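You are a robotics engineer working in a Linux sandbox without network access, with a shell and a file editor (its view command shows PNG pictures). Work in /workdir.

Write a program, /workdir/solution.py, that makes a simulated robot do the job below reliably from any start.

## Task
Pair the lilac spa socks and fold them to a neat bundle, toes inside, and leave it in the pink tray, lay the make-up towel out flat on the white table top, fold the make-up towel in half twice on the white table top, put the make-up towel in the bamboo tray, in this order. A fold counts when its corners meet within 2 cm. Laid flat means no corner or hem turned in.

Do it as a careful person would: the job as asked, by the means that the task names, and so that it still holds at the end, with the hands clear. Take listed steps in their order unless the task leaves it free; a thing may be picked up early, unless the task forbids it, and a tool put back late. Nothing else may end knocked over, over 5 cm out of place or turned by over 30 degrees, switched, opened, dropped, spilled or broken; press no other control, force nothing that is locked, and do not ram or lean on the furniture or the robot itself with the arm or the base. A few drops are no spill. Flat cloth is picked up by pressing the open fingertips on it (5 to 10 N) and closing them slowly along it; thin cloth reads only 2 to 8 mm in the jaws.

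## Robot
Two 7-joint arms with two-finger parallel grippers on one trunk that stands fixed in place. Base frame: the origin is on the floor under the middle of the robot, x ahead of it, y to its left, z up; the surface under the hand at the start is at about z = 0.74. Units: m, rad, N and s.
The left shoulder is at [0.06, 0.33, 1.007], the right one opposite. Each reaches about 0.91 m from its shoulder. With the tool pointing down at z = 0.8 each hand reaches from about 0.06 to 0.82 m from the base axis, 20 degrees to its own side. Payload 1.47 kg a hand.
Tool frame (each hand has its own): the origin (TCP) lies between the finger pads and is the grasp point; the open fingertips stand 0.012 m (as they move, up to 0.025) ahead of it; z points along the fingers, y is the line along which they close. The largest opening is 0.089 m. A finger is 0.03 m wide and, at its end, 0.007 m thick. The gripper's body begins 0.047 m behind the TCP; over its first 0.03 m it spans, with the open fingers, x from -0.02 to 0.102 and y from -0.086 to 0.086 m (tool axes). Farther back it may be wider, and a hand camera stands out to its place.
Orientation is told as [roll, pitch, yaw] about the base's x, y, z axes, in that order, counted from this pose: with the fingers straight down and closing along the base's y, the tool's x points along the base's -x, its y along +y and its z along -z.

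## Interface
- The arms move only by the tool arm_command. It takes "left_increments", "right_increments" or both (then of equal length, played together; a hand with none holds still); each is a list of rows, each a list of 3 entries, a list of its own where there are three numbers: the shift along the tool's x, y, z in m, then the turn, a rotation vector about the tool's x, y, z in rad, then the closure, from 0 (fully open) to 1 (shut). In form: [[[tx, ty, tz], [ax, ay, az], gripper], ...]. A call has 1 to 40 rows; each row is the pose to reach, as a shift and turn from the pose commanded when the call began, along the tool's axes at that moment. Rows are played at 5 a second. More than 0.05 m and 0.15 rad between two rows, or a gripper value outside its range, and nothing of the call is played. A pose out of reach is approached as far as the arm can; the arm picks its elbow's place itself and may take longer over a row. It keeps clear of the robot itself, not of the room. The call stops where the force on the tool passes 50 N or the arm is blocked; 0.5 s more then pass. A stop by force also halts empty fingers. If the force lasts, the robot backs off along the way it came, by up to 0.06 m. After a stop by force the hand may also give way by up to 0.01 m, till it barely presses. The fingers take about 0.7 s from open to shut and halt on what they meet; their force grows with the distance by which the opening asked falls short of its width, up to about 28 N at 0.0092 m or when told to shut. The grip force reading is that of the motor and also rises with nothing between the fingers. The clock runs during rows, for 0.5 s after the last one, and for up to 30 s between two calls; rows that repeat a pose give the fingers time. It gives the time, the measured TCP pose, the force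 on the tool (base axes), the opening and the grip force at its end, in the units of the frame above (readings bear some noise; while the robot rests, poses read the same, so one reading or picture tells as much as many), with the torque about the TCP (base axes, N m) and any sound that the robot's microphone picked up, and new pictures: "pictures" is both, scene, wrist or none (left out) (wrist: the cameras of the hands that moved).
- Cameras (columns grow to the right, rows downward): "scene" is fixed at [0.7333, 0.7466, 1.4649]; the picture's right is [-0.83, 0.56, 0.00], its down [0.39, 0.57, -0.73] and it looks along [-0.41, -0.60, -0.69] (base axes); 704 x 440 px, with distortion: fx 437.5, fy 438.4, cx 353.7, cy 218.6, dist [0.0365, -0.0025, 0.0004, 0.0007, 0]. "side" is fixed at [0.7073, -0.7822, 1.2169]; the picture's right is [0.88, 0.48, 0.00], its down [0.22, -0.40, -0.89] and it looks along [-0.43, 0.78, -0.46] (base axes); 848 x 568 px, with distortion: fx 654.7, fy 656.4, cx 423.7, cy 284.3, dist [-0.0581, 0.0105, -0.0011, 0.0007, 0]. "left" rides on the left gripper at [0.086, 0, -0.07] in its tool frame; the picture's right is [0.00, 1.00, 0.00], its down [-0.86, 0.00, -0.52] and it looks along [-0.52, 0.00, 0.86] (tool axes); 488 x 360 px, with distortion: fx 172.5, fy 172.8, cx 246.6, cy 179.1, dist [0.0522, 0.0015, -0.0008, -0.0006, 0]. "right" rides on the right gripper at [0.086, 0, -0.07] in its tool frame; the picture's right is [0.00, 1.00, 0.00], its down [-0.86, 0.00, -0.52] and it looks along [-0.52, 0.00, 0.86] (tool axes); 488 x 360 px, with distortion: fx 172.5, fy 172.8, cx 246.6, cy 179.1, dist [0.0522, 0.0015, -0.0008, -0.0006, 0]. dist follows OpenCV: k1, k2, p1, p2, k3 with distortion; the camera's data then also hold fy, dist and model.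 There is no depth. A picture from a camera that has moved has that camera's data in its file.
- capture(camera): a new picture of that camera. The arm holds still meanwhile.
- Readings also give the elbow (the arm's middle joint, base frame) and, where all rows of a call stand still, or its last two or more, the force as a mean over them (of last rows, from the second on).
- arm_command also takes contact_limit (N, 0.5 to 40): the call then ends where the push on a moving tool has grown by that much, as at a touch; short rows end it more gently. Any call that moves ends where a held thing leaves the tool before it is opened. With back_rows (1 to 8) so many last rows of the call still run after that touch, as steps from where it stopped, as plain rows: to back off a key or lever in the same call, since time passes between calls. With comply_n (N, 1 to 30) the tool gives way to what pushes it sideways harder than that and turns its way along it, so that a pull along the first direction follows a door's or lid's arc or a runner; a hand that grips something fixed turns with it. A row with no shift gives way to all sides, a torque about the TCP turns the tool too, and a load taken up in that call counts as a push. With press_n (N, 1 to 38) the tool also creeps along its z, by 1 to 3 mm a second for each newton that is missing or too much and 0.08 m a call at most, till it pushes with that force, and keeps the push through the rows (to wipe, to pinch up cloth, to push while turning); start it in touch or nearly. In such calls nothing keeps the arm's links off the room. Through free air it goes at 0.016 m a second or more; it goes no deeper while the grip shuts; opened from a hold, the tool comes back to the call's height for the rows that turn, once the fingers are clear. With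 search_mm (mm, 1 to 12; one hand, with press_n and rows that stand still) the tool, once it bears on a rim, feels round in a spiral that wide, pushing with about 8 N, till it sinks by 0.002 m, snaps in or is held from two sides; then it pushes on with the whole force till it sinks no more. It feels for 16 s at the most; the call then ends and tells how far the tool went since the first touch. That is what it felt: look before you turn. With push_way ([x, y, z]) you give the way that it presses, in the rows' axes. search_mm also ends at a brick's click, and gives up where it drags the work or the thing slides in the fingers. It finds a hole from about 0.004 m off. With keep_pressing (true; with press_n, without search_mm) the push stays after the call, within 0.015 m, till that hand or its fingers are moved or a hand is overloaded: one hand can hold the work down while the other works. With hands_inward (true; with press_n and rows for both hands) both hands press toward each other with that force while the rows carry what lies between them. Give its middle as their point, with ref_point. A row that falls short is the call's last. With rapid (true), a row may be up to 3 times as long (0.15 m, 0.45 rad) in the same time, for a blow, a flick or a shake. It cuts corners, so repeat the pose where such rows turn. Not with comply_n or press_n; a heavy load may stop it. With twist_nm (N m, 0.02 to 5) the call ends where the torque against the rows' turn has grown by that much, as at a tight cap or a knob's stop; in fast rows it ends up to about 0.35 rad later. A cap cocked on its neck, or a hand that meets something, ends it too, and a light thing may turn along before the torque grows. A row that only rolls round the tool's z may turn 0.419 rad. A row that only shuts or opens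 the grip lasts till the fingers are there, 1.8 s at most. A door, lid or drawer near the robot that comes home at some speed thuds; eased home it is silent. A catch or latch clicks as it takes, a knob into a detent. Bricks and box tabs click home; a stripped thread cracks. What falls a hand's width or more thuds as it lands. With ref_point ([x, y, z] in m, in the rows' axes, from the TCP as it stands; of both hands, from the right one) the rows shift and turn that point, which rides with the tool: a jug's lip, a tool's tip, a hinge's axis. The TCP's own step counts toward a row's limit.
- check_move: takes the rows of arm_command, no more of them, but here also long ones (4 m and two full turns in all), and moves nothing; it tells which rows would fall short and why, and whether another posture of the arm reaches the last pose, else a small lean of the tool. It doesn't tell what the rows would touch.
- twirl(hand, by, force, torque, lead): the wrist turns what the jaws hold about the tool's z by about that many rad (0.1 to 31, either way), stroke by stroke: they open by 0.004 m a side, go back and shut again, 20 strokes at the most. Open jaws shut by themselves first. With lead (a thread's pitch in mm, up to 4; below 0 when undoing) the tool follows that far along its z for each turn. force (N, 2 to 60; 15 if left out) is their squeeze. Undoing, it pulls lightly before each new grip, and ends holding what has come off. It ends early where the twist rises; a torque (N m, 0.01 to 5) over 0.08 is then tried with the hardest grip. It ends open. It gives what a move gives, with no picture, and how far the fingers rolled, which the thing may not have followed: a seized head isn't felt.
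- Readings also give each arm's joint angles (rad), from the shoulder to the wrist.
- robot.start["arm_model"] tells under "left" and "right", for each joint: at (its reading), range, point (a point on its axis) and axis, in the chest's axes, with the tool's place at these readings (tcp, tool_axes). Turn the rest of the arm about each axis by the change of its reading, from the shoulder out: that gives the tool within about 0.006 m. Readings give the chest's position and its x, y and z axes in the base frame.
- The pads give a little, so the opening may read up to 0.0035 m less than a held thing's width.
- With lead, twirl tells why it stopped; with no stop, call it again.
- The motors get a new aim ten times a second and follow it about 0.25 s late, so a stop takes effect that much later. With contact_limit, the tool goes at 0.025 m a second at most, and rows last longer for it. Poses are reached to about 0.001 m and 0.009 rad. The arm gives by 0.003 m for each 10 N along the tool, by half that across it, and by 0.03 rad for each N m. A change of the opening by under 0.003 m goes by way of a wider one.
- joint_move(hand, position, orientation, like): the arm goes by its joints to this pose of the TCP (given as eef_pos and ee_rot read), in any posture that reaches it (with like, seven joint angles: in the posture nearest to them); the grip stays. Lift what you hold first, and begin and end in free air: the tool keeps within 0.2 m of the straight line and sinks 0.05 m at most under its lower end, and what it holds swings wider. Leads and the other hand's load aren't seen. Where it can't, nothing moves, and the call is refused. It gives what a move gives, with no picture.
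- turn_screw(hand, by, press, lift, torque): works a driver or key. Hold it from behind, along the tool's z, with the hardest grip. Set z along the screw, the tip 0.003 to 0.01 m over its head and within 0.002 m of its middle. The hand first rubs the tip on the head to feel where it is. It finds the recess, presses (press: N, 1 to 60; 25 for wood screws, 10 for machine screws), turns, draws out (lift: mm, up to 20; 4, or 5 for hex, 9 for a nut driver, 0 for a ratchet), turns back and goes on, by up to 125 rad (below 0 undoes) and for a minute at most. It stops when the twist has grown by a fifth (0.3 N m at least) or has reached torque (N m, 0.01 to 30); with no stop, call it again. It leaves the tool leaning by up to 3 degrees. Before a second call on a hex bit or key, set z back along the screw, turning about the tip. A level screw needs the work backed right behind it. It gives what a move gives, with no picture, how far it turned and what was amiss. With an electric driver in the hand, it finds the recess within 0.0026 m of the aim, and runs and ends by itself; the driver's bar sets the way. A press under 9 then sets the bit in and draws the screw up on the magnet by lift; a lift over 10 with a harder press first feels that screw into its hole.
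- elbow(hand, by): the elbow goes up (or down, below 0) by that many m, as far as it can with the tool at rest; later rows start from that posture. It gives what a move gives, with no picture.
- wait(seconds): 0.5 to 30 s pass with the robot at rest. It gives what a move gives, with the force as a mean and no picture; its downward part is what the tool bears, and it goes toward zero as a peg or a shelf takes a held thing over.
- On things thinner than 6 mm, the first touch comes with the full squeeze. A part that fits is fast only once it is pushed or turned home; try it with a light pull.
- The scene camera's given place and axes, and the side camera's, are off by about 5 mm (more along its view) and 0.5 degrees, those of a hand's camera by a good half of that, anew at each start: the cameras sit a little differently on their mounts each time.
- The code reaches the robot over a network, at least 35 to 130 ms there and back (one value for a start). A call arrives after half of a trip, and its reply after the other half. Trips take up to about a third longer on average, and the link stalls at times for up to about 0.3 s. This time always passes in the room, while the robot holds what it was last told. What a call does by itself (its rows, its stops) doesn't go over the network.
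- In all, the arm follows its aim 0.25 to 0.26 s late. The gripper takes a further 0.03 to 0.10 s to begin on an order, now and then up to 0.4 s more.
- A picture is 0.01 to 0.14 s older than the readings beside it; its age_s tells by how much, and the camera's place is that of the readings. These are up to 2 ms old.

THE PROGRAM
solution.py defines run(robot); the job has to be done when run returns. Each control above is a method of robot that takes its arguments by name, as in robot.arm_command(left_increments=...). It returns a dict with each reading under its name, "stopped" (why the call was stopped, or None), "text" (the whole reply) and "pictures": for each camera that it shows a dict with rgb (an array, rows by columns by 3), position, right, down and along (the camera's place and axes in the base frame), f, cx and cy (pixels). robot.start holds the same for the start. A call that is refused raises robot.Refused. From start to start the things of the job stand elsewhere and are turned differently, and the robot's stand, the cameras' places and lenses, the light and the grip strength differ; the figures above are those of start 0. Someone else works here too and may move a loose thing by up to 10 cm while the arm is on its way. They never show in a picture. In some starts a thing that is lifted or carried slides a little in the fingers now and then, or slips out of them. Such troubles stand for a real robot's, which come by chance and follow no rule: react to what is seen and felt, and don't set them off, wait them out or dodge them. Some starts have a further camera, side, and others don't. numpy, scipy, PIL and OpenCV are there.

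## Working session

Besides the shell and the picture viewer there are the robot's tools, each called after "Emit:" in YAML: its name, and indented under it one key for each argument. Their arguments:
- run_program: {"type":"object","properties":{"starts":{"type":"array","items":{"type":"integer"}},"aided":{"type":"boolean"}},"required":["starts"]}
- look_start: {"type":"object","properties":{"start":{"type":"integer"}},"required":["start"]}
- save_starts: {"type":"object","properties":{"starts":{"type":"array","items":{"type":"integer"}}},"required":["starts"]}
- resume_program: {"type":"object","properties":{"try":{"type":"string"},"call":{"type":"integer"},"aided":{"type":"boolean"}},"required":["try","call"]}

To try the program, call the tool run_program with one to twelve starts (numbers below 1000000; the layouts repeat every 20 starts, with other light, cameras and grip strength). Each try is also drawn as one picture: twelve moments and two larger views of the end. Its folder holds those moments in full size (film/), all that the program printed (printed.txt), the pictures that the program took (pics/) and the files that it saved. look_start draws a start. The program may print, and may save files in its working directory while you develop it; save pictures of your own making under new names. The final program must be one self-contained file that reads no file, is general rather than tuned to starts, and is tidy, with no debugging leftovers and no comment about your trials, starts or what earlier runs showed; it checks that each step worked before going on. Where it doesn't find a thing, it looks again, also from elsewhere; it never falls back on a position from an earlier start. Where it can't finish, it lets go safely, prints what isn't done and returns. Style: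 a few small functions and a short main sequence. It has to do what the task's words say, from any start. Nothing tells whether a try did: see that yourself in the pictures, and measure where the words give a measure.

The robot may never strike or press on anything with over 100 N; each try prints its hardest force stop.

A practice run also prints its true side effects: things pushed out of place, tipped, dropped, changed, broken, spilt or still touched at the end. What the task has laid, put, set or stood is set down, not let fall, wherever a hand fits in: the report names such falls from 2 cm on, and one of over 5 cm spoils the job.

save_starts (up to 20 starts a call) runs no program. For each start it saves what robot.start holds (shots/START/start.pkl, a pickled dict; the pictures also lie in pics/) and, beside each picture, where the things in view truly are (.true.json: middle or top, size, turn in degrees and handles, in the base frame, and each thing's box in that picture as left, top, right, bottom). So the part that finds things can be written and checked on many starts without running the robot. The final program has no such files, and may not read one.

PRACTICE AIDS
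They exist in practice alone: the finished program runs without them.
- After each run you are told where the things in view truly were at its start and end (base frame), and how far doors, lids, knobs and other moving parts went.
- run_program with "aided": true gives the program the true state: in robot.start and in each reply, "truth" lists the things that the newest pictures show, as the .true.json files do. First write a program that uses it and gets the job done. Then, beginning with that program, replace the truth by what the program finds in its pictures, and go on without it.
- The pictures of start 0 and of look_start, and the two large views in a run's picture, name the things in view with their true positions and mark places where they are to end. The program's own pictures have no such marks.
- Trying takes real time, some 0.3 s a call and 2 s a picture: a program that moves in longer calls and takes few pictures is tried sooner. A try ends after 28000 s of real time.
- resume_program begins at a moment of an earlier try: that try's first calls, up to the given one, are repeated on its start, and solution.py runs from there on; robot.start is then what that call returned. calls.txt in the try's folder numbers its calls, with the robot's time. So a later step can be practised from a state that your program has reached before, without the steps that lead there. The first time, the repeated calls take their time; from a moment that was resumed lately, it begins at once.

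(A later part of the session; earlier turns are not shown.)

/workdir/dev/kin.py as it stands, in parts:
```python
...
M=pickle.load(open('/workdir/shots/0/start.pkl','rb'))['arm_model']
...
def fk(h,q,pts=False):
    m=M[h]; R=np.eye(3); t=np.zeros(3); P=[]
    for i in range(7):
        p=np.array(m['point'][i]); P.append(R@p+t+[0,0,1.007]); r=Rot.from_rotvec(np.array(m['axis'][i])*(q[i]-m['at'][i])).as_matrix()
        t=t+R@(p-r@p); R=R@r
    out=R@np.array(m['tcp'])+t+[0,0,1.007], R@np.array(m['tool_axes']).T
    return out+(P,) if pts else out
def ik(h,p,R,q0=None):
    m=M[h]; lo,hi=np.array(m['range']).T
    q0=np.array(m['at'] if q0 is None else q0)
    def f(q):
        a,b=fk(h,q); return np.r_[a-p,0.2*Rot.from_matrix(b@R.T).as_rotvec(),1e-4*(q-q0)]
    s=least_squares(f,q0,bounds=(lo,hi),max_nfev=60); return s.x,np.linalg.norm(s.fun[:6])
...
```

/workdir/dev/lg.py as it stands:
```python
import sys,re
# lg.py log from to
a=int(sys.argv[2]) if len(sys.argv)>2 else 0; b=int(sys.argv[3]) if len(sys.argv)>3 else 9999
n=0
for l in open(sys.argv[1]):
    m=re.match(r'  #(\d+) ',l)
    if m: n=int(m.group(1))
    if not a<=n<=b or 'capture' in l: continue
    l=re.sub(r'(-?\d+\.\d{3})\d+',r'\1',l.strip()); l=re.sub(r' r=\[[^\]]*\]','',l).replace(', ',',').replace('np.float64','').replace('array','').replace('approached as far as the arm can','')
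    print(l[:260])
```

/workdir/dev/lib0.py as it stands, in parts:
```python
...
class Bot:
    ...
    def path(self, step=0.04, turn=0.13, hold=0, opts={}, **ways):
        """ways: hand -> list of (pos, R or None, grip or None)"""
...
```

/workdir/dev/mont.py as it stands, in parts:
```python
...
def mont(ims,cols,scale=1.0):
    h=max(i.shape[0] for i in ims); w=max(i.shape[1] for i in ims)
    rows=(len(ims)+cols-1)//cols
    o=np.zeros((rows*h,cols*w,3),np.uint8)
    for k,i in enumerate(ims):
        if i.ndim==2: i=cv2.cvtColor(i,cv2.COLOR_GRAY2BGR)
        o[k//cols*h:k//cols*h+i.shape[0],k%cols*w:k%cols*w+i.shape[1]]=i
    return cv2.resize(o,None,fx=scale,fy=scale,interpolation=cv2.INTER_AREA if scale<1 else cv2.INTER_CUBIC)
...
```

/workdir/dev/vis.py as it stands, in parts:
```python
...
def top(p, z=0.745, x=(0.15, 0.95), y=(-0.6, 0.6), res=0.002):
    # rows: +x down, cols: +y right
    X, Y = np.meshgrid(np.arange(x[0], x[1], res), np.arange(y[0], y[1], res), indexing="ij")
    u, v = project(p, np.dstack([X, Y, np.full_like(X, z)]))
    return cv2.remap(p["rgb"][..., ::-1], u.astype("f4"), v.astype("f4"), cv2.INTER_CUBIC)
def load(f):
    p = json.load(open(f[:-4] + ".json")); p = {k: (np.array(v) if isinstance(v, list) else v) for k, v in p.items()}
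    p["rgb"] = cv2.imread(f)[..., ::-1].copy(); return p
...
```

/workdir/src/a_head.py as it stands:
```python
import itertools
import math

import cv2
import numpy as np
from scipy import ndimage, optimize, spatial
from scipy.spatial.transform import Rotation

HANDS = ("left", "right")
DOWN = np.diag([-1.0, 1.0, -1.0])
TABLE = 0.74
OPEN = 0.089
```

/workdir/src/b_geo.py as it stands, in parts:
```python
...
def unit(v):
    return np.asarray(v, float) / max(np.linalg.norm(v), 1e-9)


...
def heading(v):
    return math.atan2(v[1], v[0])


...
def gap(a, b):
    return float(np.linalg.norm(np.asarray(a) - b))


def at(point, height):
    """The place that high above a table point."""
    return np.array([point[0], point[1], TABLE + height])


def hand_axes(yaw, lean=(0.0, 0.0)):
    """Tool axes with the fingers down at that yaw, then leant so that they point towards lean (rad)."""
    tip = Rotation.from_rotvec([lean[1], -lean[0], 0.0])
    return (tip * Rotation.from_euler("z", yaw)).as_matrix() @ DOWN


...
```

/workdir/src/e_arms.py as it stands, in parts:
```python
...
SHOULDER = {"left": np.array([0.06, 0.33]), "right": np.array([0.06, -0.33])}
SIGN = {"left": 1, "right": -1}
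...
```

View /workdir/dev/a.png

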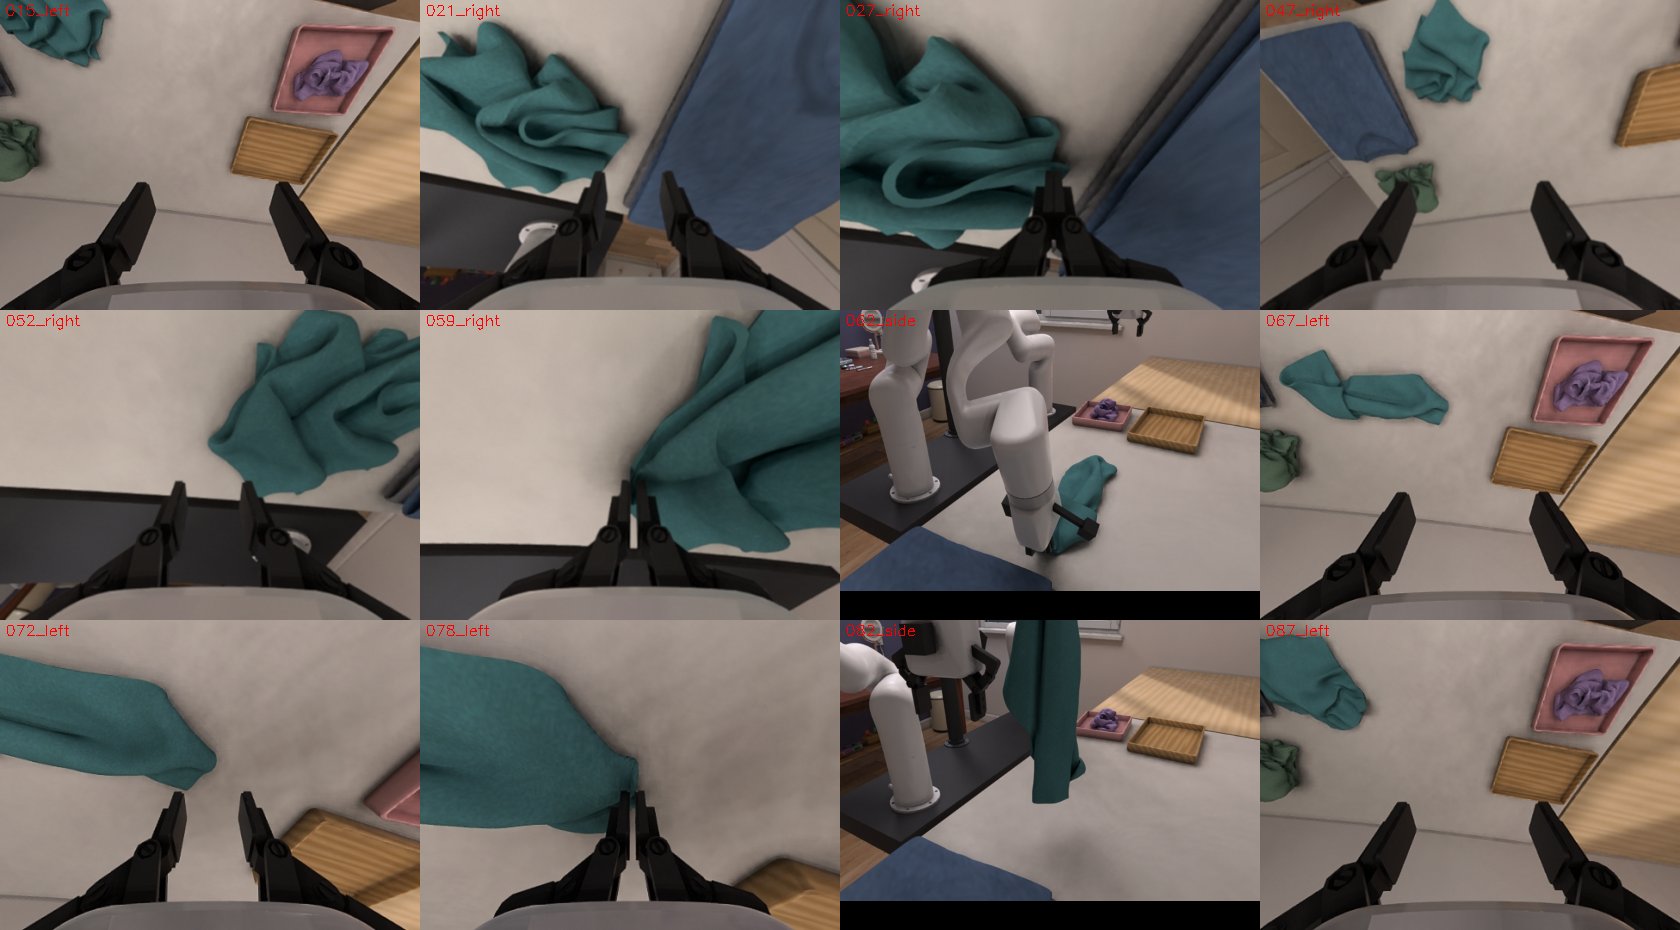

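```bash
cd /workdir; cat runs/006_start0/printed.txt | tail -5; tail -3 runs/006_start0/calls.txt; for s in 7 10 12 16 23 28 34 37 39; do echo "== $s"; python3 dev/lg.py runs/006_start$s/log.txt | grep -E "LOOK|reach|left the tool|stop" | cut -c1-170 | sed -E 's/\[\(\[.*//' | sed -E 's/p=\[.*g=[0-9.]+//' ; done
```

```text
97 209.1 s arm_command
98 209.2 s capture
99 209.6 s capture
== 7
LOOK 12 0.034 ((0.343,-0.297),(0.204,0.232),67.380) 
#22 [55.5|9] arm 34  R  stopped in row 14 (right hand): the held thing left the tool; the commanded pose is now the me
LOOK 28 0.048 ((0.335,-0.171),(0.296,0.219),79.380) 
LOOK 40 0.050 ((0.337,-0.163),(0.315,0.217),78.690) 
LOOK 52 0.052 ((0.337,-0.154),(0.331,0.217),79.215) 
LOOK 68 0.039 ((0.424,-0.193),(0.169,0.379),9.001) 
#76 [160.5|4] arm 1  L  stopped in row 1 (left hand): the held thing left the tool; the commanded pose is now the m
LOOK 81 0.040 ((0.425,-0.190),(0.168,0.389),10.162) 
== 10
LOOK 12 0.032 ((0.400,-0.199),(0.198,0.225),69.193) 
LOOK 27 0.048 ((0.470,-0.096),(0.184,0.359),8.392) 
LOOK 44 0.050 ((0.450,0.052),(0.176,0.415),14.127) 
LOOK 61 0.044 ((0.472,-0.078),(0.397,0.184),72.863) 
#70 [158.9|14] arm 40  L  left hand out of reach,: row 19 (row 19: joint 1 at its end (1 is at the shoulder); short 
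== 12
#9 [24.1|27] arm 27  L  left hand out of reach,: row 6 (row 6: the arm is stretched; short by 0.011 m and 0.0 rad)
LOOK 12 0.032 ((0.395,-0.214),(0.202,0.213),67.249) 
LOOK 28 0.047 ((0.483,-0.122),(0.196,0.394),12.952) 
LOOK 41 0.046 ((0.479,-0.102),(0.193,0.400),10.813) 
LOOK 59 0.046 ((0.482,-0.143),(0.189,0.420),14.036) 
#68 [145.3|5] arm 34  L  stopped in row 7 (left hand): the held thing left the tool; the commanded pose is now the m
LOOK 73 0.046 ((0.482,-0.145),(0.189,0.404),17.878) 
LOOK 89 0.050 ((0.478,-0.102),(0.192,0.420),18.434) 
== 16
LOOK 12 0.033 ((0.337,-0.313),(0.211,0.210),58.781) 
#16 [43.0|3] arm 5  R  stops so far: 1,the hardest at 50 N stopped in row 5 (right hand): the force on the tool pass
#17 [44.8|8] arm 4 {'press_n': 6} R  stops so far: 1,the hardest at 50 N
#18 [47.2|6] arm 5  R  stops so far: 1,the hardest at 50 N
#19 [47.9|2] arm 1  R  stops so far: 1,the hardest at 50 N
#21 [50.4|2] arm 7  R  stops so far: 1,the hardest at 50 N
#22 [54.8|4] arm 19  L  stops so far: 1,the hardest at 50 N
LOOK 24 0.033 ((0.337,-0.313),(0.212,0.209),57.994) 
#25 [57.9|2] arm 9  L  stops so far: 1,the hardest at 50 N
#26 [62.8|6] arm 19  R  stops so far: 1,the hardest at 50 N
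#28 [64.5|2] arm 5  R  stops so far: 2,the hardest at 50 N stopped in row 5 (right hand): the force on the tool passe
#29 [65.9|4] arm 4 {'press_n': 6} R  stops so far: 2,the hardest at 50 N
#30 [68.4|6] arm 5  R  stops so far: 2,the hardest at 50 N
#31 [69.2|2] arm 1  R  stops so far: 2,the hardest at 50 N
#33 [71.8|3] arm 7  R  stops so far: 2,the hardest at 50 N
#34 [76.2|5] arm 19  L  stops so far: 2,the hardest at 50 N
LOOK 36 0.033 ((0.341,-0.314),(0.211,0.210),53.130) 
#37 [79.2|2] arm 9  L  stops so far: 2,the hardest at 50 N
#38 [81.3|3] arm 7  R  stops so far: 2,the hardest at 50 N
#40 [83.4|4] arm 5  R  stops so far: 2,the hardest at 50 N
#41 [84.8|5] arm 4 {'press_n': 6} R  stops so far: 2,the hardest at 50 N
#42 [87.2|10] arm 5  R  stops so far: 2,the hardest at 50 N
#43 [88.0|4] arm 1  R  stops so far: 2,the hardest at 50 N
#45 [92.7|15] arm 20  R  stops so far: 2,the hardest at 50 N
#46 [99.3|22] arm 30  R  stops so far: 2,the hardest at 50 N
#48 [102.1|10] arm 7  R  stops so far: 2,the hardest at 50 N
#49 [106.9|6] arm 21  L  stops so far: 2,the hardest at 50 N
#50 [108.1|2] arm 3  L  stops so far: 2,the hardest at 50 N
LOOK 52 0.040 ((0.476,-0.242),(0.282,0.176),84.970) 
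#53 [111.1|3] arm 9  L  stops so far: 2,the hardest at 50 N
#54 [113.4|3] arm 8  R  stops so far: 2,the hardest at 50 N
#56 [115.3|3] arm 5  R  stops so far: 2,the hardest at 50 N
#57 [116.7|5] arm 4 {'press_n': 6} R  stops so far: 2,the hardest at 50 N
#58 [118.1|4] arm 4 {'press_n': 6} R  stops so far: 2,the hardest at 50 N
#59 [125.2|23] arm 5  R  stops so far: 2,the hardest at 50 N
#60 [126.5|4] arm 1  R  stops so far: 2,the hardest at 50 N stopped in row 1 (right hand): the held thing left the t
#62 [128.9|6] arm 7  R  stops so far: 2,the hardest at 50 N
#63 [131.3|2] arm 9  L  stops so far: 2,the hardest at 50 N
LOOK 65 0.039 ((0.473,-0.244),(0.280,0.177),82.193) 
#66 [134.5|3] arm 9  L  stops so far: 2,the hardest at 50 N
#67 [136.7|2] arm 8  R  stops so far: 2,the hardest at 50 N
#69 [138.6|3] arm 5  R  stops so far: 2,the hardest at 50 N
#70 [139.9|5] arm 4 {'press_n': 6} R  stops so far: 2,the hardest at 50 N
#71 [146.9|20] arm 5  R  stops so far: 2,the hardest at 50 N
#72 [147.7|3] arm 1  R  stops so far: 2,the hardest at 50 N
#74 [150.0|5] arm 7  R  stops so far: 2,the hardest at 50 N
#75 [152.4|3] arm 9  L  stops so far: 2,the hardest at 50 N
LOOK 77 0.040 ((0.469,-0.247),(0.286,0.179),79.939) 
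#78 [155.4|2] arm 9  R  stops so far: 2,the hardest at 50 N
#79 [157.6|2] arm 8  L  stops so far: 2,the hardest at 50 N
#81 [159.5|3] arm 5  L  stops so far: 2,the hardest at 50 N
#82 [160.9|3] arm 4 {'press_n': 6} L  stops so far: 2,the hardest at 50 N
#83 [168.0|18] arm 5  L  stops so far: 2,the hardest at 50 N
#84 [168.8|3] arm 1  L  stops so far: 2,the hardest at 50 N
#86 [171.1|3] arm 7  L  stops so far: 2,the hardest at 50 N
#87 [174.2|3] arm 9  L  stops so far: 2,the hardest at 50 N
== 23
#9 [24.7|4] arm 27  L  stopped in row 3 (left hand): the held thing left the tool; the commanded pose is now the mea
LOOK 12 0.032 ((0.434,-0.280),(0.208,0.208),56.309) 
LOOK 29 0.047 ((0.488,-0.168),(0.199,0.402),16.429) 
LOOK 42 0.047 ((0.487,-0.161),(0.198,0.405),15.642) 
LOOK 60 0.049 ((0.460,-0.176),(0.163,0.406),21.801) 
#68 [129.1|3] arm 1  L  stopped in row 1 (left hand): the held thing left the tool; the commanded pose is now the mea
LOOK 73 0.050 ((0.459,-0.173),(0.165,0.414),21.801) 
LOOK 92 0.052 ((0.473,-0.191),(0.192,0.429),2.385) 
#104 [189.7|6] arm 29  L  left hand out of reach,: row 7 (row 7: the arm is stretched; short by 0.019 m and 0.035 ra
#106 [191.1|4] arm 7  L  left hand out of reach,: row 3 (row 3: the arm is stretched; short by 0.009 m and 0.0 rad)
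#107 [192.9|3] arm 19  L  left hand out of reach,: row 4 (ro
== 28
LOOK 12 0.032 ((0.356,-0.242),(0.212,0.207),57.171) 
LOOK 29 0.041 ((0.476,-0.172),(0.330,0.162),90.0) 
#39 [78.5|3] arm 20  L  stopped in row 5 (left hand): the held thing left the tool; the commanded pose is now the m
LOOK 44 0.043 ((0.476,-0.165),(0.345,0.162),90.0) 
LOOK 62 0.033 ((0.473,-0.170),(0.151,0.305),10.551) 
LOOK 75 0.036 ((0.488,-0.168),(0.163,0.295),24.973) 
LOOK 92 0.038 ((0.438,-0.144),(0.179,0.332),32.178) 
== 34
LOOK 12 0.032 ((0.357,-0.202),(0.203,0.213),74.577) 
LOOK 29 0.035 ((0.475,-0.135),(0.161,0.286),1.771) 
LOOK 45 0.039 ((0.482,-0.094),(0.180,0.348),16.782) 
LOOK 58 0.039 ((0.482,-0.088),(0.184,0.362),14.120) 
LOOK 75 0.052 ((0.444,-0.062),(0.151,0.442),2.476) 
LOOK 92 0.048 ((0.452,0.106),(0.188,0.317),16.203) 
== 37
LOOK 12 0.033 ((0.350,-0.286),(0.205,0.218),66.801) 
LOOK 29 0.034 ((0.511,-0.232),(0.297,0.164),61.975) 
LOOK 44 0.035 ((0.511,-0.233),(0.295,0.166),61.113) 
#55 [112.9|10] arm 33  L  left hand out of reach,: row 10 (row 10: the arm is stretched; short by 0.012 m and 0.01
#57 [114.5|5] arm 7  L  left hand out of reach,: row 3 (row 3: the arm is stretched; short by 0.01 m and 0.0 rad)
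LOOK 61 0.021 ((0.456,-0.312),(0.172,0.162),90.0) 
LOOK 78 0.053 ((0.428,-0.191),(0.174,0.436),14.036) 
#89 [174.1|15] arm 39  L  left hand out of reach,: row 19 (row 19: the arm is stretched; short by 0.024 m and 0.035 
== 39
LOOK 12 0.033 ((0.366,-0.346),(0.209,0.208),64.536) 
LOOK 29 0.048 ((0.498,-0.252),(0.203,0.397),0.690) 
#38 [82.1|4] arm 1  L  stopped in row 1 (left hand): the held thing left the tool; the commanded pose is now the mea
LOOK 44 0.049 ((0.496,-0.249),(0.202,0.403),0.651) 
LOOK 62 0.060 ((0.502,-0.222),(0.200,0.401),11.689) 
#72 [147.8|13] arm 40  L  left hand out of reach,: row 16 (row 16: the arm is stretched; short by 0.005 m and 0.0 
```

```bash
cd /workdir; cat > dev/looks.py <<'E'
import sys,os,re,glob; sys.path.insert(0,'/workdir/dev')
from vis import *; from mont import mont
# looks.py cols x0,x1,y0,y1,res run starts... : survey pictures (left camera followed directly by right camera)
cols=int(sys.argv[1]); x0,x1,y0,y1,res=map(float,sys.argv[2].split(','))
ims=[]
for s in sys.argv[4:]:
    d=f'/workdir/runs/{sys.argv[3]}_start{s}/pics/'
    fs=[f for f in sorted(glob.glob(d+'*_left.png')) if os.path.exists(d+'%03d_right.png'%(int(os.path.basename(f)[:3])+1))][2:]
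    for f in fs[:cols]:
        g=d+'%03d_right.png'%(int(os.path.basename(f)[:3])+1)
        i=top(load(g),0.747,(x0,x1),(y0,y1),res); i=(255*(i/255.)**0.7).astype('u1'); cv2.putText(i,s+' '+os.path.basename(f)[:3],(5,15),0,0.5,(255,0,0),1); ims.append(i)
    for k in range(cols-len(fs)): ims.append(ims[-1]*0)
cv2.imwrite('/workdir/dev/a.png',mont(ims,cols))
E
python3 dev/looks.py 4 0.25,0.65,-0.48,0.2,0.0016 006 7 10 12 23 34 39
```

```text
(no output)
```

View /workdir/dev/a.png

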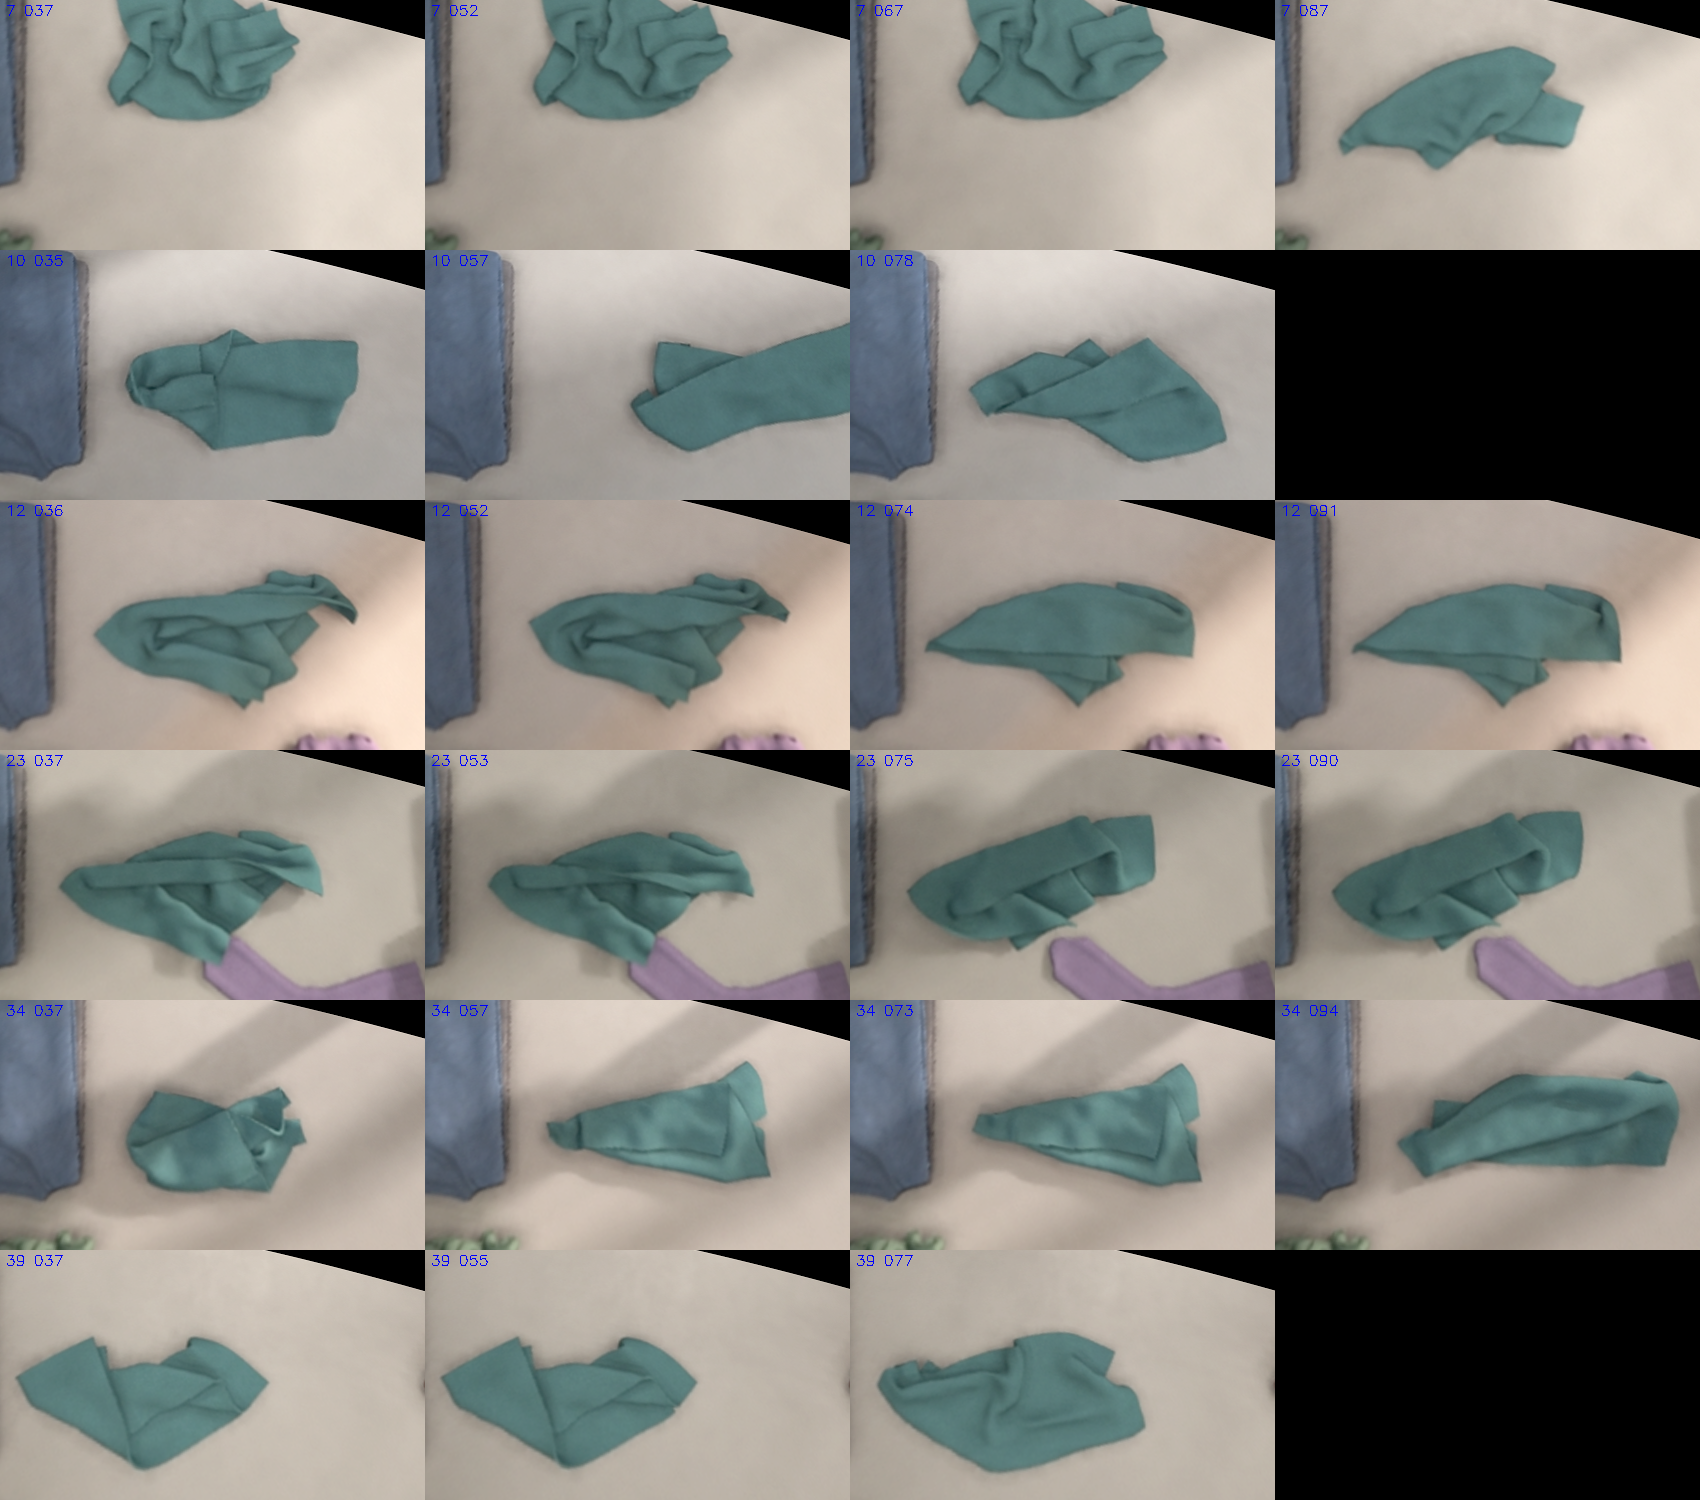

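```bash
cd /workdir; cat > dev/grips.py <<'E'
import sys,re,glob
for f in sorted(glob.glob(sys.argv[1])):
    rows=[]
    for l in open(f):
        m=re.match(r"  #(\d+) \[([\d.]+)\|\d+\] arm (\d+) (\{.*?\})? ?([LR]) p=\[(.*?)\] r=.*?F=\[(.*?)\] w=([\d.e-]+) g=([\d.-]+)(.*)",l)
        if m: rows.append((int(m[1]),float(m[2]),int(m[3]),m[4],m[5],float(m[6].split(',')[2]),float(m[7].split(',')[2]),float(m[8]),float(m[9]),'left the tool' in l))
    out=[]
    for i in range(1,len(rows)-3):
        a,b=rows[i-1],rows[i]
        if a[7]>0.0105 and b[7]<=0.0105 and a[4]==b[4]:
            out.append(f"#{b[0]} dt={b[1]-a[1]:.1f} n={b[2]} {'P' if b[3] else '-'} z={a[5]:.3f}/{b[5]:.3f} F={a[6]:.0f}/{b[6]:.0f} w={b[7]*1000:.1f} g={b[8]:.0f} -> "+' '.join(f"{r[7]*1000:.1f}/{r[8]:.0f}{'!' if r[9] else ''}" for r in rows[i+1:i+3]))
    print(f); print('\n'.join('   '+o for o in out[1:]))
E
python3 dev/grips.py 'runs/006_start[123][0-7]/log.txt'; python3 dev/grips.py 'runs/005_start[0-8]/log.txt'
```

```text
runs/006_start10/log.txt
   #8 dt=2.7 n=4 - z=0.766/0.768 F=0/4 w=3.7 g=23 -> 49.7/0 88.9/0
   #18 dt=7.1 n=5 - z=0.770/0.772 F=6/6 w=8.6 g=12 -> 5.8/6 4.2/23
   #34 dt=3.0 n=5 - z=0.771/0.771 F=6/7 w=3.2 g=22 -> 2.7/23 2.7/23
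   #51 dt=2.4 n=5 - z=0.770/0.772 F=5/7 w=5.7 g=18 -> 5.3/16 5.3/16
runs/006_start12/log.txt
   #8 dt=2.4 n=4 - z=0.769/0.768 F=-0/2 w=5.2 g=19 -> 3.9/28 88.8/0
   #18 dt=3.2 n=5 - z=0.767/0.768 F=5/6 w=3.4 g=28 -> 3.4/28 3.4/28
   #35 dt=7.3 n=5 - z=0.770/0.771 F=5/6 w=1.5 g=1 -> 0.0/22 24.7/0
   #49 dt=3.1 n=5 - z=0.766/0.768 F=5/7 w=4.8 g=28 -> 4.3/28 4.3/28
   #65 dt=7.4 n=5 - z=0.767/0.769 F=4/5 w=2.4 g=9 -> 2.4/10 0.2/0!
   #79 dt=7.1 n=5 - z=0.769/0.770 F=5/6 w=4.2 g=7 -> 4.1/6 4.1/6
   #95 dt=11.8 n=5 - z=0.770/0.769 F=4/3 w=0.7 g=2 -> 0.0/0 25.1/0
runs/006_start16/log.txt
   #8 dt=6.2 n=4 - z=0.767/0.769 F=-0/1 w=2.5 g=5 -> 50.2/0 88.6/0
   #18 dt=2.4 n=5 - z=0.797/0.800 F=6/10 w=0.0 g=17 -> 0.0/18 24.7/0
   #30 dt=2.5 n=5 - z=0.800/0.801 F=5/6 w=0.3 g=17 -> 0.3/17 24.8/0
   #42 dt=2.4 n=5 - z=0.777/0.779 F=6/10 w=8.2 g=13 -> 4.6/6 4.5/5
   #59 dt=7.1 n=5 - z=0.771/0.772 F=5/7 w=3.2 g=2 -> 0.1/18! 24.8/0
   #71 dt=7.0 n=5 - z=0.772/0.772 F=4/5 w=1.2 g=2 -> 0.1/0 24.9/0
   #83 dt=7.1 n=5 - z=0.768/0.769 F=4/5 w=0.9 g=2 -> 0.2/0 25.3/0
runs/006_start23/log.txt
   #8 dt=1.6 n=4 - z=0.769/0.768 F=-0/-0 w=0.1 g=22 -> 0.1/22! 88.7/0
   #19 dt=0.9 n=2 - z=0.768/0.768 F=8/8 w=4.7 g=6 -> 4.7/5 4.4/4
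   #36 dt=1.0 n=2 - z=0.771/0.771 F=6/6 w=2.9 g=4 -> 1.2/0 25.1/0
   #50 dt=0.9 n=2 - z=0.769/0.769 F=5/5 w=3.8 g=8 -> 3.8/7 3.6/6
   #67 dt=0.9 n=2 - z=0.769/0.768 F=6/8 w=0.0 g=23 -> 0.0/22! 24.6/0
   #82 dt=1.5 n=2 - z=0.769/0.768 F=5/7 w=4.5 g=7 -> 3.8/5 3.8/5
   #100 dt=0.9 n=2 - z=0.769/0.768 F=7/8 w=4.1 g=7 -> 4.1/7 3.5/6
runs/006_start34/log.txt
   #8 dt=2.8 n=4 - z=0.766/0.767 F=2/3 w=4.1 g=28 -> 49.4/0 88.9/0
   #19 dt=1.0 n=2 - z=0.779/0.779 F=6/6 w=3.6 g=27 -> 3.6/28 2.9/28
   #36 dt=1.5 n=2 - z=0.772/0.772 F=6/7 w=3.5 g=28 -> 3.5/28 4.1/28
   #52 dt=1.5 n=2 - z=0.772/0.771 F=5/5 w=0.0 g=2 -> 0.0/0 24.6/0
   #65 dt=0.9 n=2 - z=0.770/0.770 F=6/7 w=8.0 g=5 -> 3.3/28 3.3/28
   #82 dt=1.0 n=2 - z=0.771/0.770 F=7/8 w=7.9 g=13 -> 5.8/8 4.2/29
   #99 dt=1.0 n=2 - z=0.773/0.772 F=4/4 w=0.0 g=23 -> 0.0/23 24.8/0
runs/006_start37/log.txt
   #8 dt=2.9 n=4 - z=0.770/0.768 F=1/4 w=4.4 g=22 -> 49.4/0 88.6/0
   #19 dt=0.9 n=2 - z=0.778/0.778 F=8/6 w=3.3 g=22 -> 2.6/22 2.6/22
   #37 dt=1.4 n=2 - z=0.779/0.778 F=7/7 w=1.0 g=0 -> 0.2/0 24.5/0
   #51 dt=1.4 n=2 - z=0.773/0.774 F=5/8 w=7.6 g=14 -> 6.5/11 5.0/22
   #68 dt=1.4 n=2 - z=0.771/0.771 F=6/8 w=4.5 g=22 -> 4.5/22 3.9/22
runs/005_start0/log.txt
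   #8 dt=2.6 n=4 - z=0.766/0.769 F=1/1 w=4.6 g=28 -> 50.0/0 89.0/0
   #17 dt=7.2 n=4 P z=0.772/0.772 F=4/7 w=6.0 g=9 -> 89.0/0 4.3/28
   #28 dt=6.8 n=4 P z=0.767/0.769 F=5/5 w=5.9 g=3 -> 7.2/7 7.0/6
runs/005_start3/log.txt
   #8 dt=6.1 n=4 - z=0.766/0.769 F=1/1 w=2.3 g=7 -> 2.3/7 86.4/0
   #18 dt=2.6 n=4 P z=0.769/0.769 F=5/6 w=0.0 g=23 -> 86.4/0 86.4/0
   #30 dt=6.6 n=4 P z=0.778/0.779 F=5/6 w=7.5 g=5 -> 3.6/28 3.6/28
runs/005_start7/log.txt
   #8 dt=2.6 n=4 - z=0.765/0.769 F=4/2 w=4.3 g=28 -> 49.9/0 88.7/0
   #18 dt=7.0 n=4 P z=0.768/0.769 F=6/6 w=5.7 g=6 -> 88.7/0 4.5/5
   #30 dt=7.0 n=4 P z=0.766/0.768 F=6/6 w=6.0 g=11 -> 4.5/28 4.5/28!
runs/005_start8/log.txt
   #8 dt=2.8 n=4 - z=0.766/0.768 F=0/3 w=4.1 g=28 -> 49.8/0 88.8/0
   #18 dt=2.8 n=4 P z=0.769/0.769 F=4/5 w=0.0 g=22 -> 88.8/0 88.8/0
   #31 dt=3.9 n=4 P z=0.768/0.768 F=4/5 w=4.5 g=28 -> 3.9/28 3.9/28
```

```bash
cd /workdir; for s in 10 23 37 39; do tail -n 2 runs/006_start$s/log.txt | cut -c1-700; tail -n 6 runs/006_start$s/printed.txt | cut -c1-300; echo; done; cat dev/kin.py; grep -h "left the tool" runs/006_start7/log.txt | cut -c150-600
```

```text
  #69 capture left
  #70 [158.9|14] arm 40  L p=[0.4265, -0.2034, 1.3281] r=[0.725, 0.499, -3.051] F=[1.1, 0.8, -1.0] w=0.0047 g=23.1 left hand out of reach, approached as far as the arm can: row 19 (row 19: joint 1 at its end (1 is at the shoulder); short by 0.023 m and 0.035 rad)
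           ~~~~~~~~~~~~^^
Refused: row 1 steps farther than a row can; nothing moved

  #106 [191.1|4] arm 7  L p=[0.4187, -0.2959, 1.3367] r=[0.773, 0.448, -3.063] F=[0.5, 0.1, -0.3] w=0.0255 g=0.0 left hand out of reach, approached as far as the arm can: row 3 (row 3: the arm is stretched; short by 0.009 m and 0.0 rad)
  #107 [192.9|3] arm 19  L p=[0.4185, -0.2476, 1.3166] r=[0.497, 0.594, 2.838] F=[-0.8, 0.4, -0.2] w=0.0343 g=0.1 R p=[0.3671, -0.4173, 1.0814] r=[0.0, -0.004, -1.232] F=[0.5, -0.5, 0.5] w=0.0889 g=0.1 left hand out of reach, approached as far as the arm can: row 4 (row 4: joint 4 at its end (1 is at the shoulder); short by 0.009 m and 0.052 rad)
           ~~~~~~~~~~~~^^
Refused: row 1 steps farther than a row can; nothing moved

  #88 capture left
  #89 [174.1|15] arm 39  L p=[0.4232, -0.2992, 1.3283] r=[0.761, 0.446, -3.063] F=[0.0, 0.1, -1.5] w=0.0036 g=21.5 left hand out of reach, approached as far as the arm can: row 19 (row 19: the arm is stretched; short by 0.024 m and 0.035 rad)
           ~~~~~~~~~~~~^^
Refused: row 1 steps farther than a row can; nothing moved

  #71 capture left
  #72 [147.8|13] arm 40  L p=[0.4578, -0.249, 1.2694] r=[0.545, 0.332, 3.129] F=[-0.5, -1.1, -0.7] w=0.0034 g=24.0 left hand out of reach, approached as far as the arm can: row 16 (row 16: the arm is stretched; short by 0.005 m and 0.0 rad)
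           ~~~~~~~~~~~~^^
Refused: row 1 steps farther than a row can; nothing moved

import pickle,numpy as np
from scipy.spatial.transform import Rotation as Rot
from scipy.optimize import least_squares
M=pickle.load(open('/workdir/shots/0/start.pkl','rb'))['arm_model']
DOWN=np.diag([-1.,1,-1])
def fk(h,q,pts=False):
    m=M[h]; R=np.eye(3); t=np.zeros(3); P=[]
    for i in range(7):
        p=np.array(m['point'][i]); P.append(R@p+t+[0,0,1.007]); r=Rot.from_rotvec(np.array(m['axis'][i])*(q[i]-m['at'][i])).as_matrix()
        t=t+R@(p-r@p); R=R@r
    out=R@np.array(m['tcp'])+t+[0,0,1.007], R@np.array(m['tool_axes']).T
    return out+(P,) if pts else out
def ik(h,p,R,q0=None):
    m=M[h]; lo,hi=np.array(m['range']).T
    q0=np.array(m['at'] if q0 is None else q0)
    def f(q):
        a,b=fk(h,q); return np.r_[a-p,0.2*Rot.from_matrix(b@R.T).as_rotvec(),1e-4*(q-q0)]
    s=least_squares(f,q0,bounds=(lo,hi),max_nfev=60); return s.x,np.linalg.norm(s.fun[:6])
def rot(yaw=0.0, pitch=0.0, roll=0.0):
    return Rot.from_euler("z", yaw).as_matrix() @ Rot.from_euler("xy", [roll, pitch]).as_matrix() @ DOWN
if __name__=='__main__':
  for z in (0.77,0.85,1.05,1.2,1.35):
    for tilt in (0,0.3,0.6,0.9):
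        ok=[r for r in np.arange(0.1,1.0,0.02) if ik('left',np.array([0.06+r,0.33,z]),rot(0,-tilt)@Rot.from_euler('z',-1.0).as_matrix())[1]<0.002]
        print(z,tilt,round(min(ok),2),round(max(ok),2))
d thing left the tool; the commanded pose is now the measured one
eld thing left the tool; the commanded pose is now the measured one
```

```bash
cd /workdir; cat > dev/t_ik.py <<'E'
import sys; sys.path.insert(0,'dev')
exec(open('src/a_head.py').read()+open('src/b_geo.py').read()+open('src/e_arms.py').read())
import kin
np.set_printoptions(precision=2,suppress=True,linewidth=200)
print(np.array(kin.M['left']['range']).T)
def follow(h,states,names):
    q=np.array(kin.M[h]['at']); 
    prev=np.r_[kin.fk(h,q)[0],0,0,0]
    for s,nm in zip(states,names):
        s=np.array(s,float); worst=0
        n=int(max(gap(s[:3],prev[:3])/0.05,(abs(s[3]-prev[3])+gap(s[4:],prev[4:]))/0.2))+1
        for t in np.linspace(prev,s,n+1)[1:]:
            q,e=kin.ik(h,t[:3],hand_axes(t[3],t[4:6]),q); worst=max(worst,e)
        P=kin.fk(h,q,True)[2]
        print(h,nm,'err %.3f'%worst,q,'elbow',P[3],'wrist',P[5]); prev=s
H=np.array([0.45,-0.03])
for h in HANDS:
    s=SIGN[h]; inw=np.array([0,-s]); out=unit(H-SHOULDER[h]); az=heading(out)
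    follow(h,[[*at(H-0.2*inw,0.3),s*1.57,0,0],[*at(H-0.2*inw+[-0.1,0],0.25),s*4.71,*(1.1*inw)],[*at(H-0.2*inw+[0.1,0],0.25),s*4.71,*(1.1*inw)],[*at(H-0.08*inw,0.17),s*4.71,*(1.2*inw)],[*at(H,0.14),s*4.71,*(1.2*inw)],
      [*at(H-0.12*inw,0.42),s*3.2,*(0.9*out)],[*at(H,0.72),az+s*math.pi,*(1.45*out)],[*at(H-0.12*inw,0.42),s*3.2,*(0.9*out)],[*at(H-0.27*inw,0.38),s*4.71,*(0.4*inw)],[*at([0.7,-0.03+0.28*s],0.33),s*4.71,0.4,0],[*at([0.33,-0.03+0.28*s],0.035),s*4.71,0.2,0]],'park v1 v2 pre grasp mid top mid wide far near'.split())
E
python3 dev/t_ik.py
```

```text
[[-3.05 -2.02 -3.05 -0.05 -3.05 -1.66 -3.05]
 [ 3.05  2.06  3.05  3.16  3.05  3.11  3.05]]
left park err 0.000 [ 0.35 -0.19  0.04  2.04  0.01  1.3  -1.19] elbow [0.05 0.33 1.3 ] wrist [0.38 0.2  1.29]
left v1 err 0.000 [-0.27 -0.47  0.09  2.69  1.12  1.45  0.89] elbow [-0.02  0.3   1.29] wrist [0.29 0.37 1.14]
left v2 err 0.000 [-0.22  0.2   0.14  2.02  1.12  1.34  0.96] elbow [0.17 0.35 1.28] wrist [0.49 0.37 1.14]
left pre err 0.000 [-0.08  0.14  0.29  2.4   1.49  1.12  0.66] elbow [0.15 0.32 1.29] wrist [0.4  0.26 1.06]
left grasp err 0.000 [0.06 0.29 0.38 2.3  1.67 0.95 0.59] elbow [0.19 0.3  1.27] wrist [0.41 0.18 1.03]
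left mid err 0.000 [-0.03 -0.69  0.41  2.41  0.92  0.66 -0.07] elbow [-0.09  0.3   1.26] wrist [0.25 0.2  1.28]
left top err 0.000 [ 0.02 -0.44  0.56  1.77  0.76  0.34 -0.53] elbow [-0.02  0.3   1.29] wrist [0.24 0.11 1.42]
left mid err 0.000 [-0.03 -0.69  0.41  2.41  0.92  0.66 -0.07] elbow [-0.09  0.31  1.26] wrist [0.25 0.2  1.28]
left wide err 0.000 [-0.51 -0.32  0.41  1.94  0.52  1.56  1.42] elbow [0.03 0.29 1.3 ] wrist [0.37 0.33 1.35]
left far err 0.000 [-0.31  0.31  0.53  1.54 -0.27  0.95  1.86] elbow [0.19 0.34 1.27] wrist [0.54 0.27 1.27]
left near err 0.000 [-0.17 -0.28  0.69  3.05  0.52  0.15  1.58] elbow [0.03 0.29 1.3 ] wrist [0.21 0.25 1.  ]
right park err 0.000 [ 1.05 -0.35 -0.69  2.09 -0.22  1.33 -1.12] elbow [ 0.06 -0.4   1.3 ] wrist [ 0.38 -0.26  1.29]
right v1 err 0.000 [ 0.08 -0.44 -0.42  2.65  0.87  1.41  0.91] elbow [-0.02 -0.36  1.29] wrist [ 0.29 -0.43  1.14]
right v2 err 0.000 [ 0.13  0.25 -0.39  1.96  1.12  1.54  0.89] elbow [ 0.18 -0.33  1.28] wrist [ 0.49 -0.43  1.14]
right pre err 0.000 [ 0.28  0.12 -0.25  2.42  1.39  1.28  0.64] elbow [ 0.14 -0.32  1.29] wrist [ 0.4  -0.32  1.06]
right grasp err 0.000 [ 0.4   0.23 -0.14  2.37  1.61  1.15  0.59] elbow [ 0.17 -0.29  1.28] wrist [ 0.41 -0.24  1.03]
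right mid err 0.000 [ 0.16 -0.74  0.16  2.5   0.68  0.6  -0.02] elbow [-0.1  -0.35  1.26] wrist [ 0.24 -0.25  1.27]
right top err 0.000 [ 0.27 -0.51  0.29  1.9   0.51  0.31 -0.37] elbow [-0.04 -0.34  1.29] wrist [ 0.23 -0.16  1.42]
right mid err 0.000 [ 0.17 -0.74  0.16  2.5   0.67  0.6  -0.02] elbow [-0.1  -0.35  1.26] wrist [ 0.24 -0.25  1.27]
right wide err 0.000 [-0.3  -0.27  0.11  1.92  0.42  1.57  1.36] elbow [ 0.03 -0.32  1.3 ] wrist [ 0.38 -0.38  1.35]
right far err 0.000 [-0.22  0.26  0.3   1.57 -0.12  0.92  1.67] elbow [ 0.18 -0.34  1.28] wrist [ 0.53 -0.32  1.27]
right near err 0.000 [-0.33 -0.31  0.68  3.07  0.78  0.18  1.15] elbow [ 0.02 -0.28  1.3 ] wrist [ 0.21 -0.28  1.  ]
```

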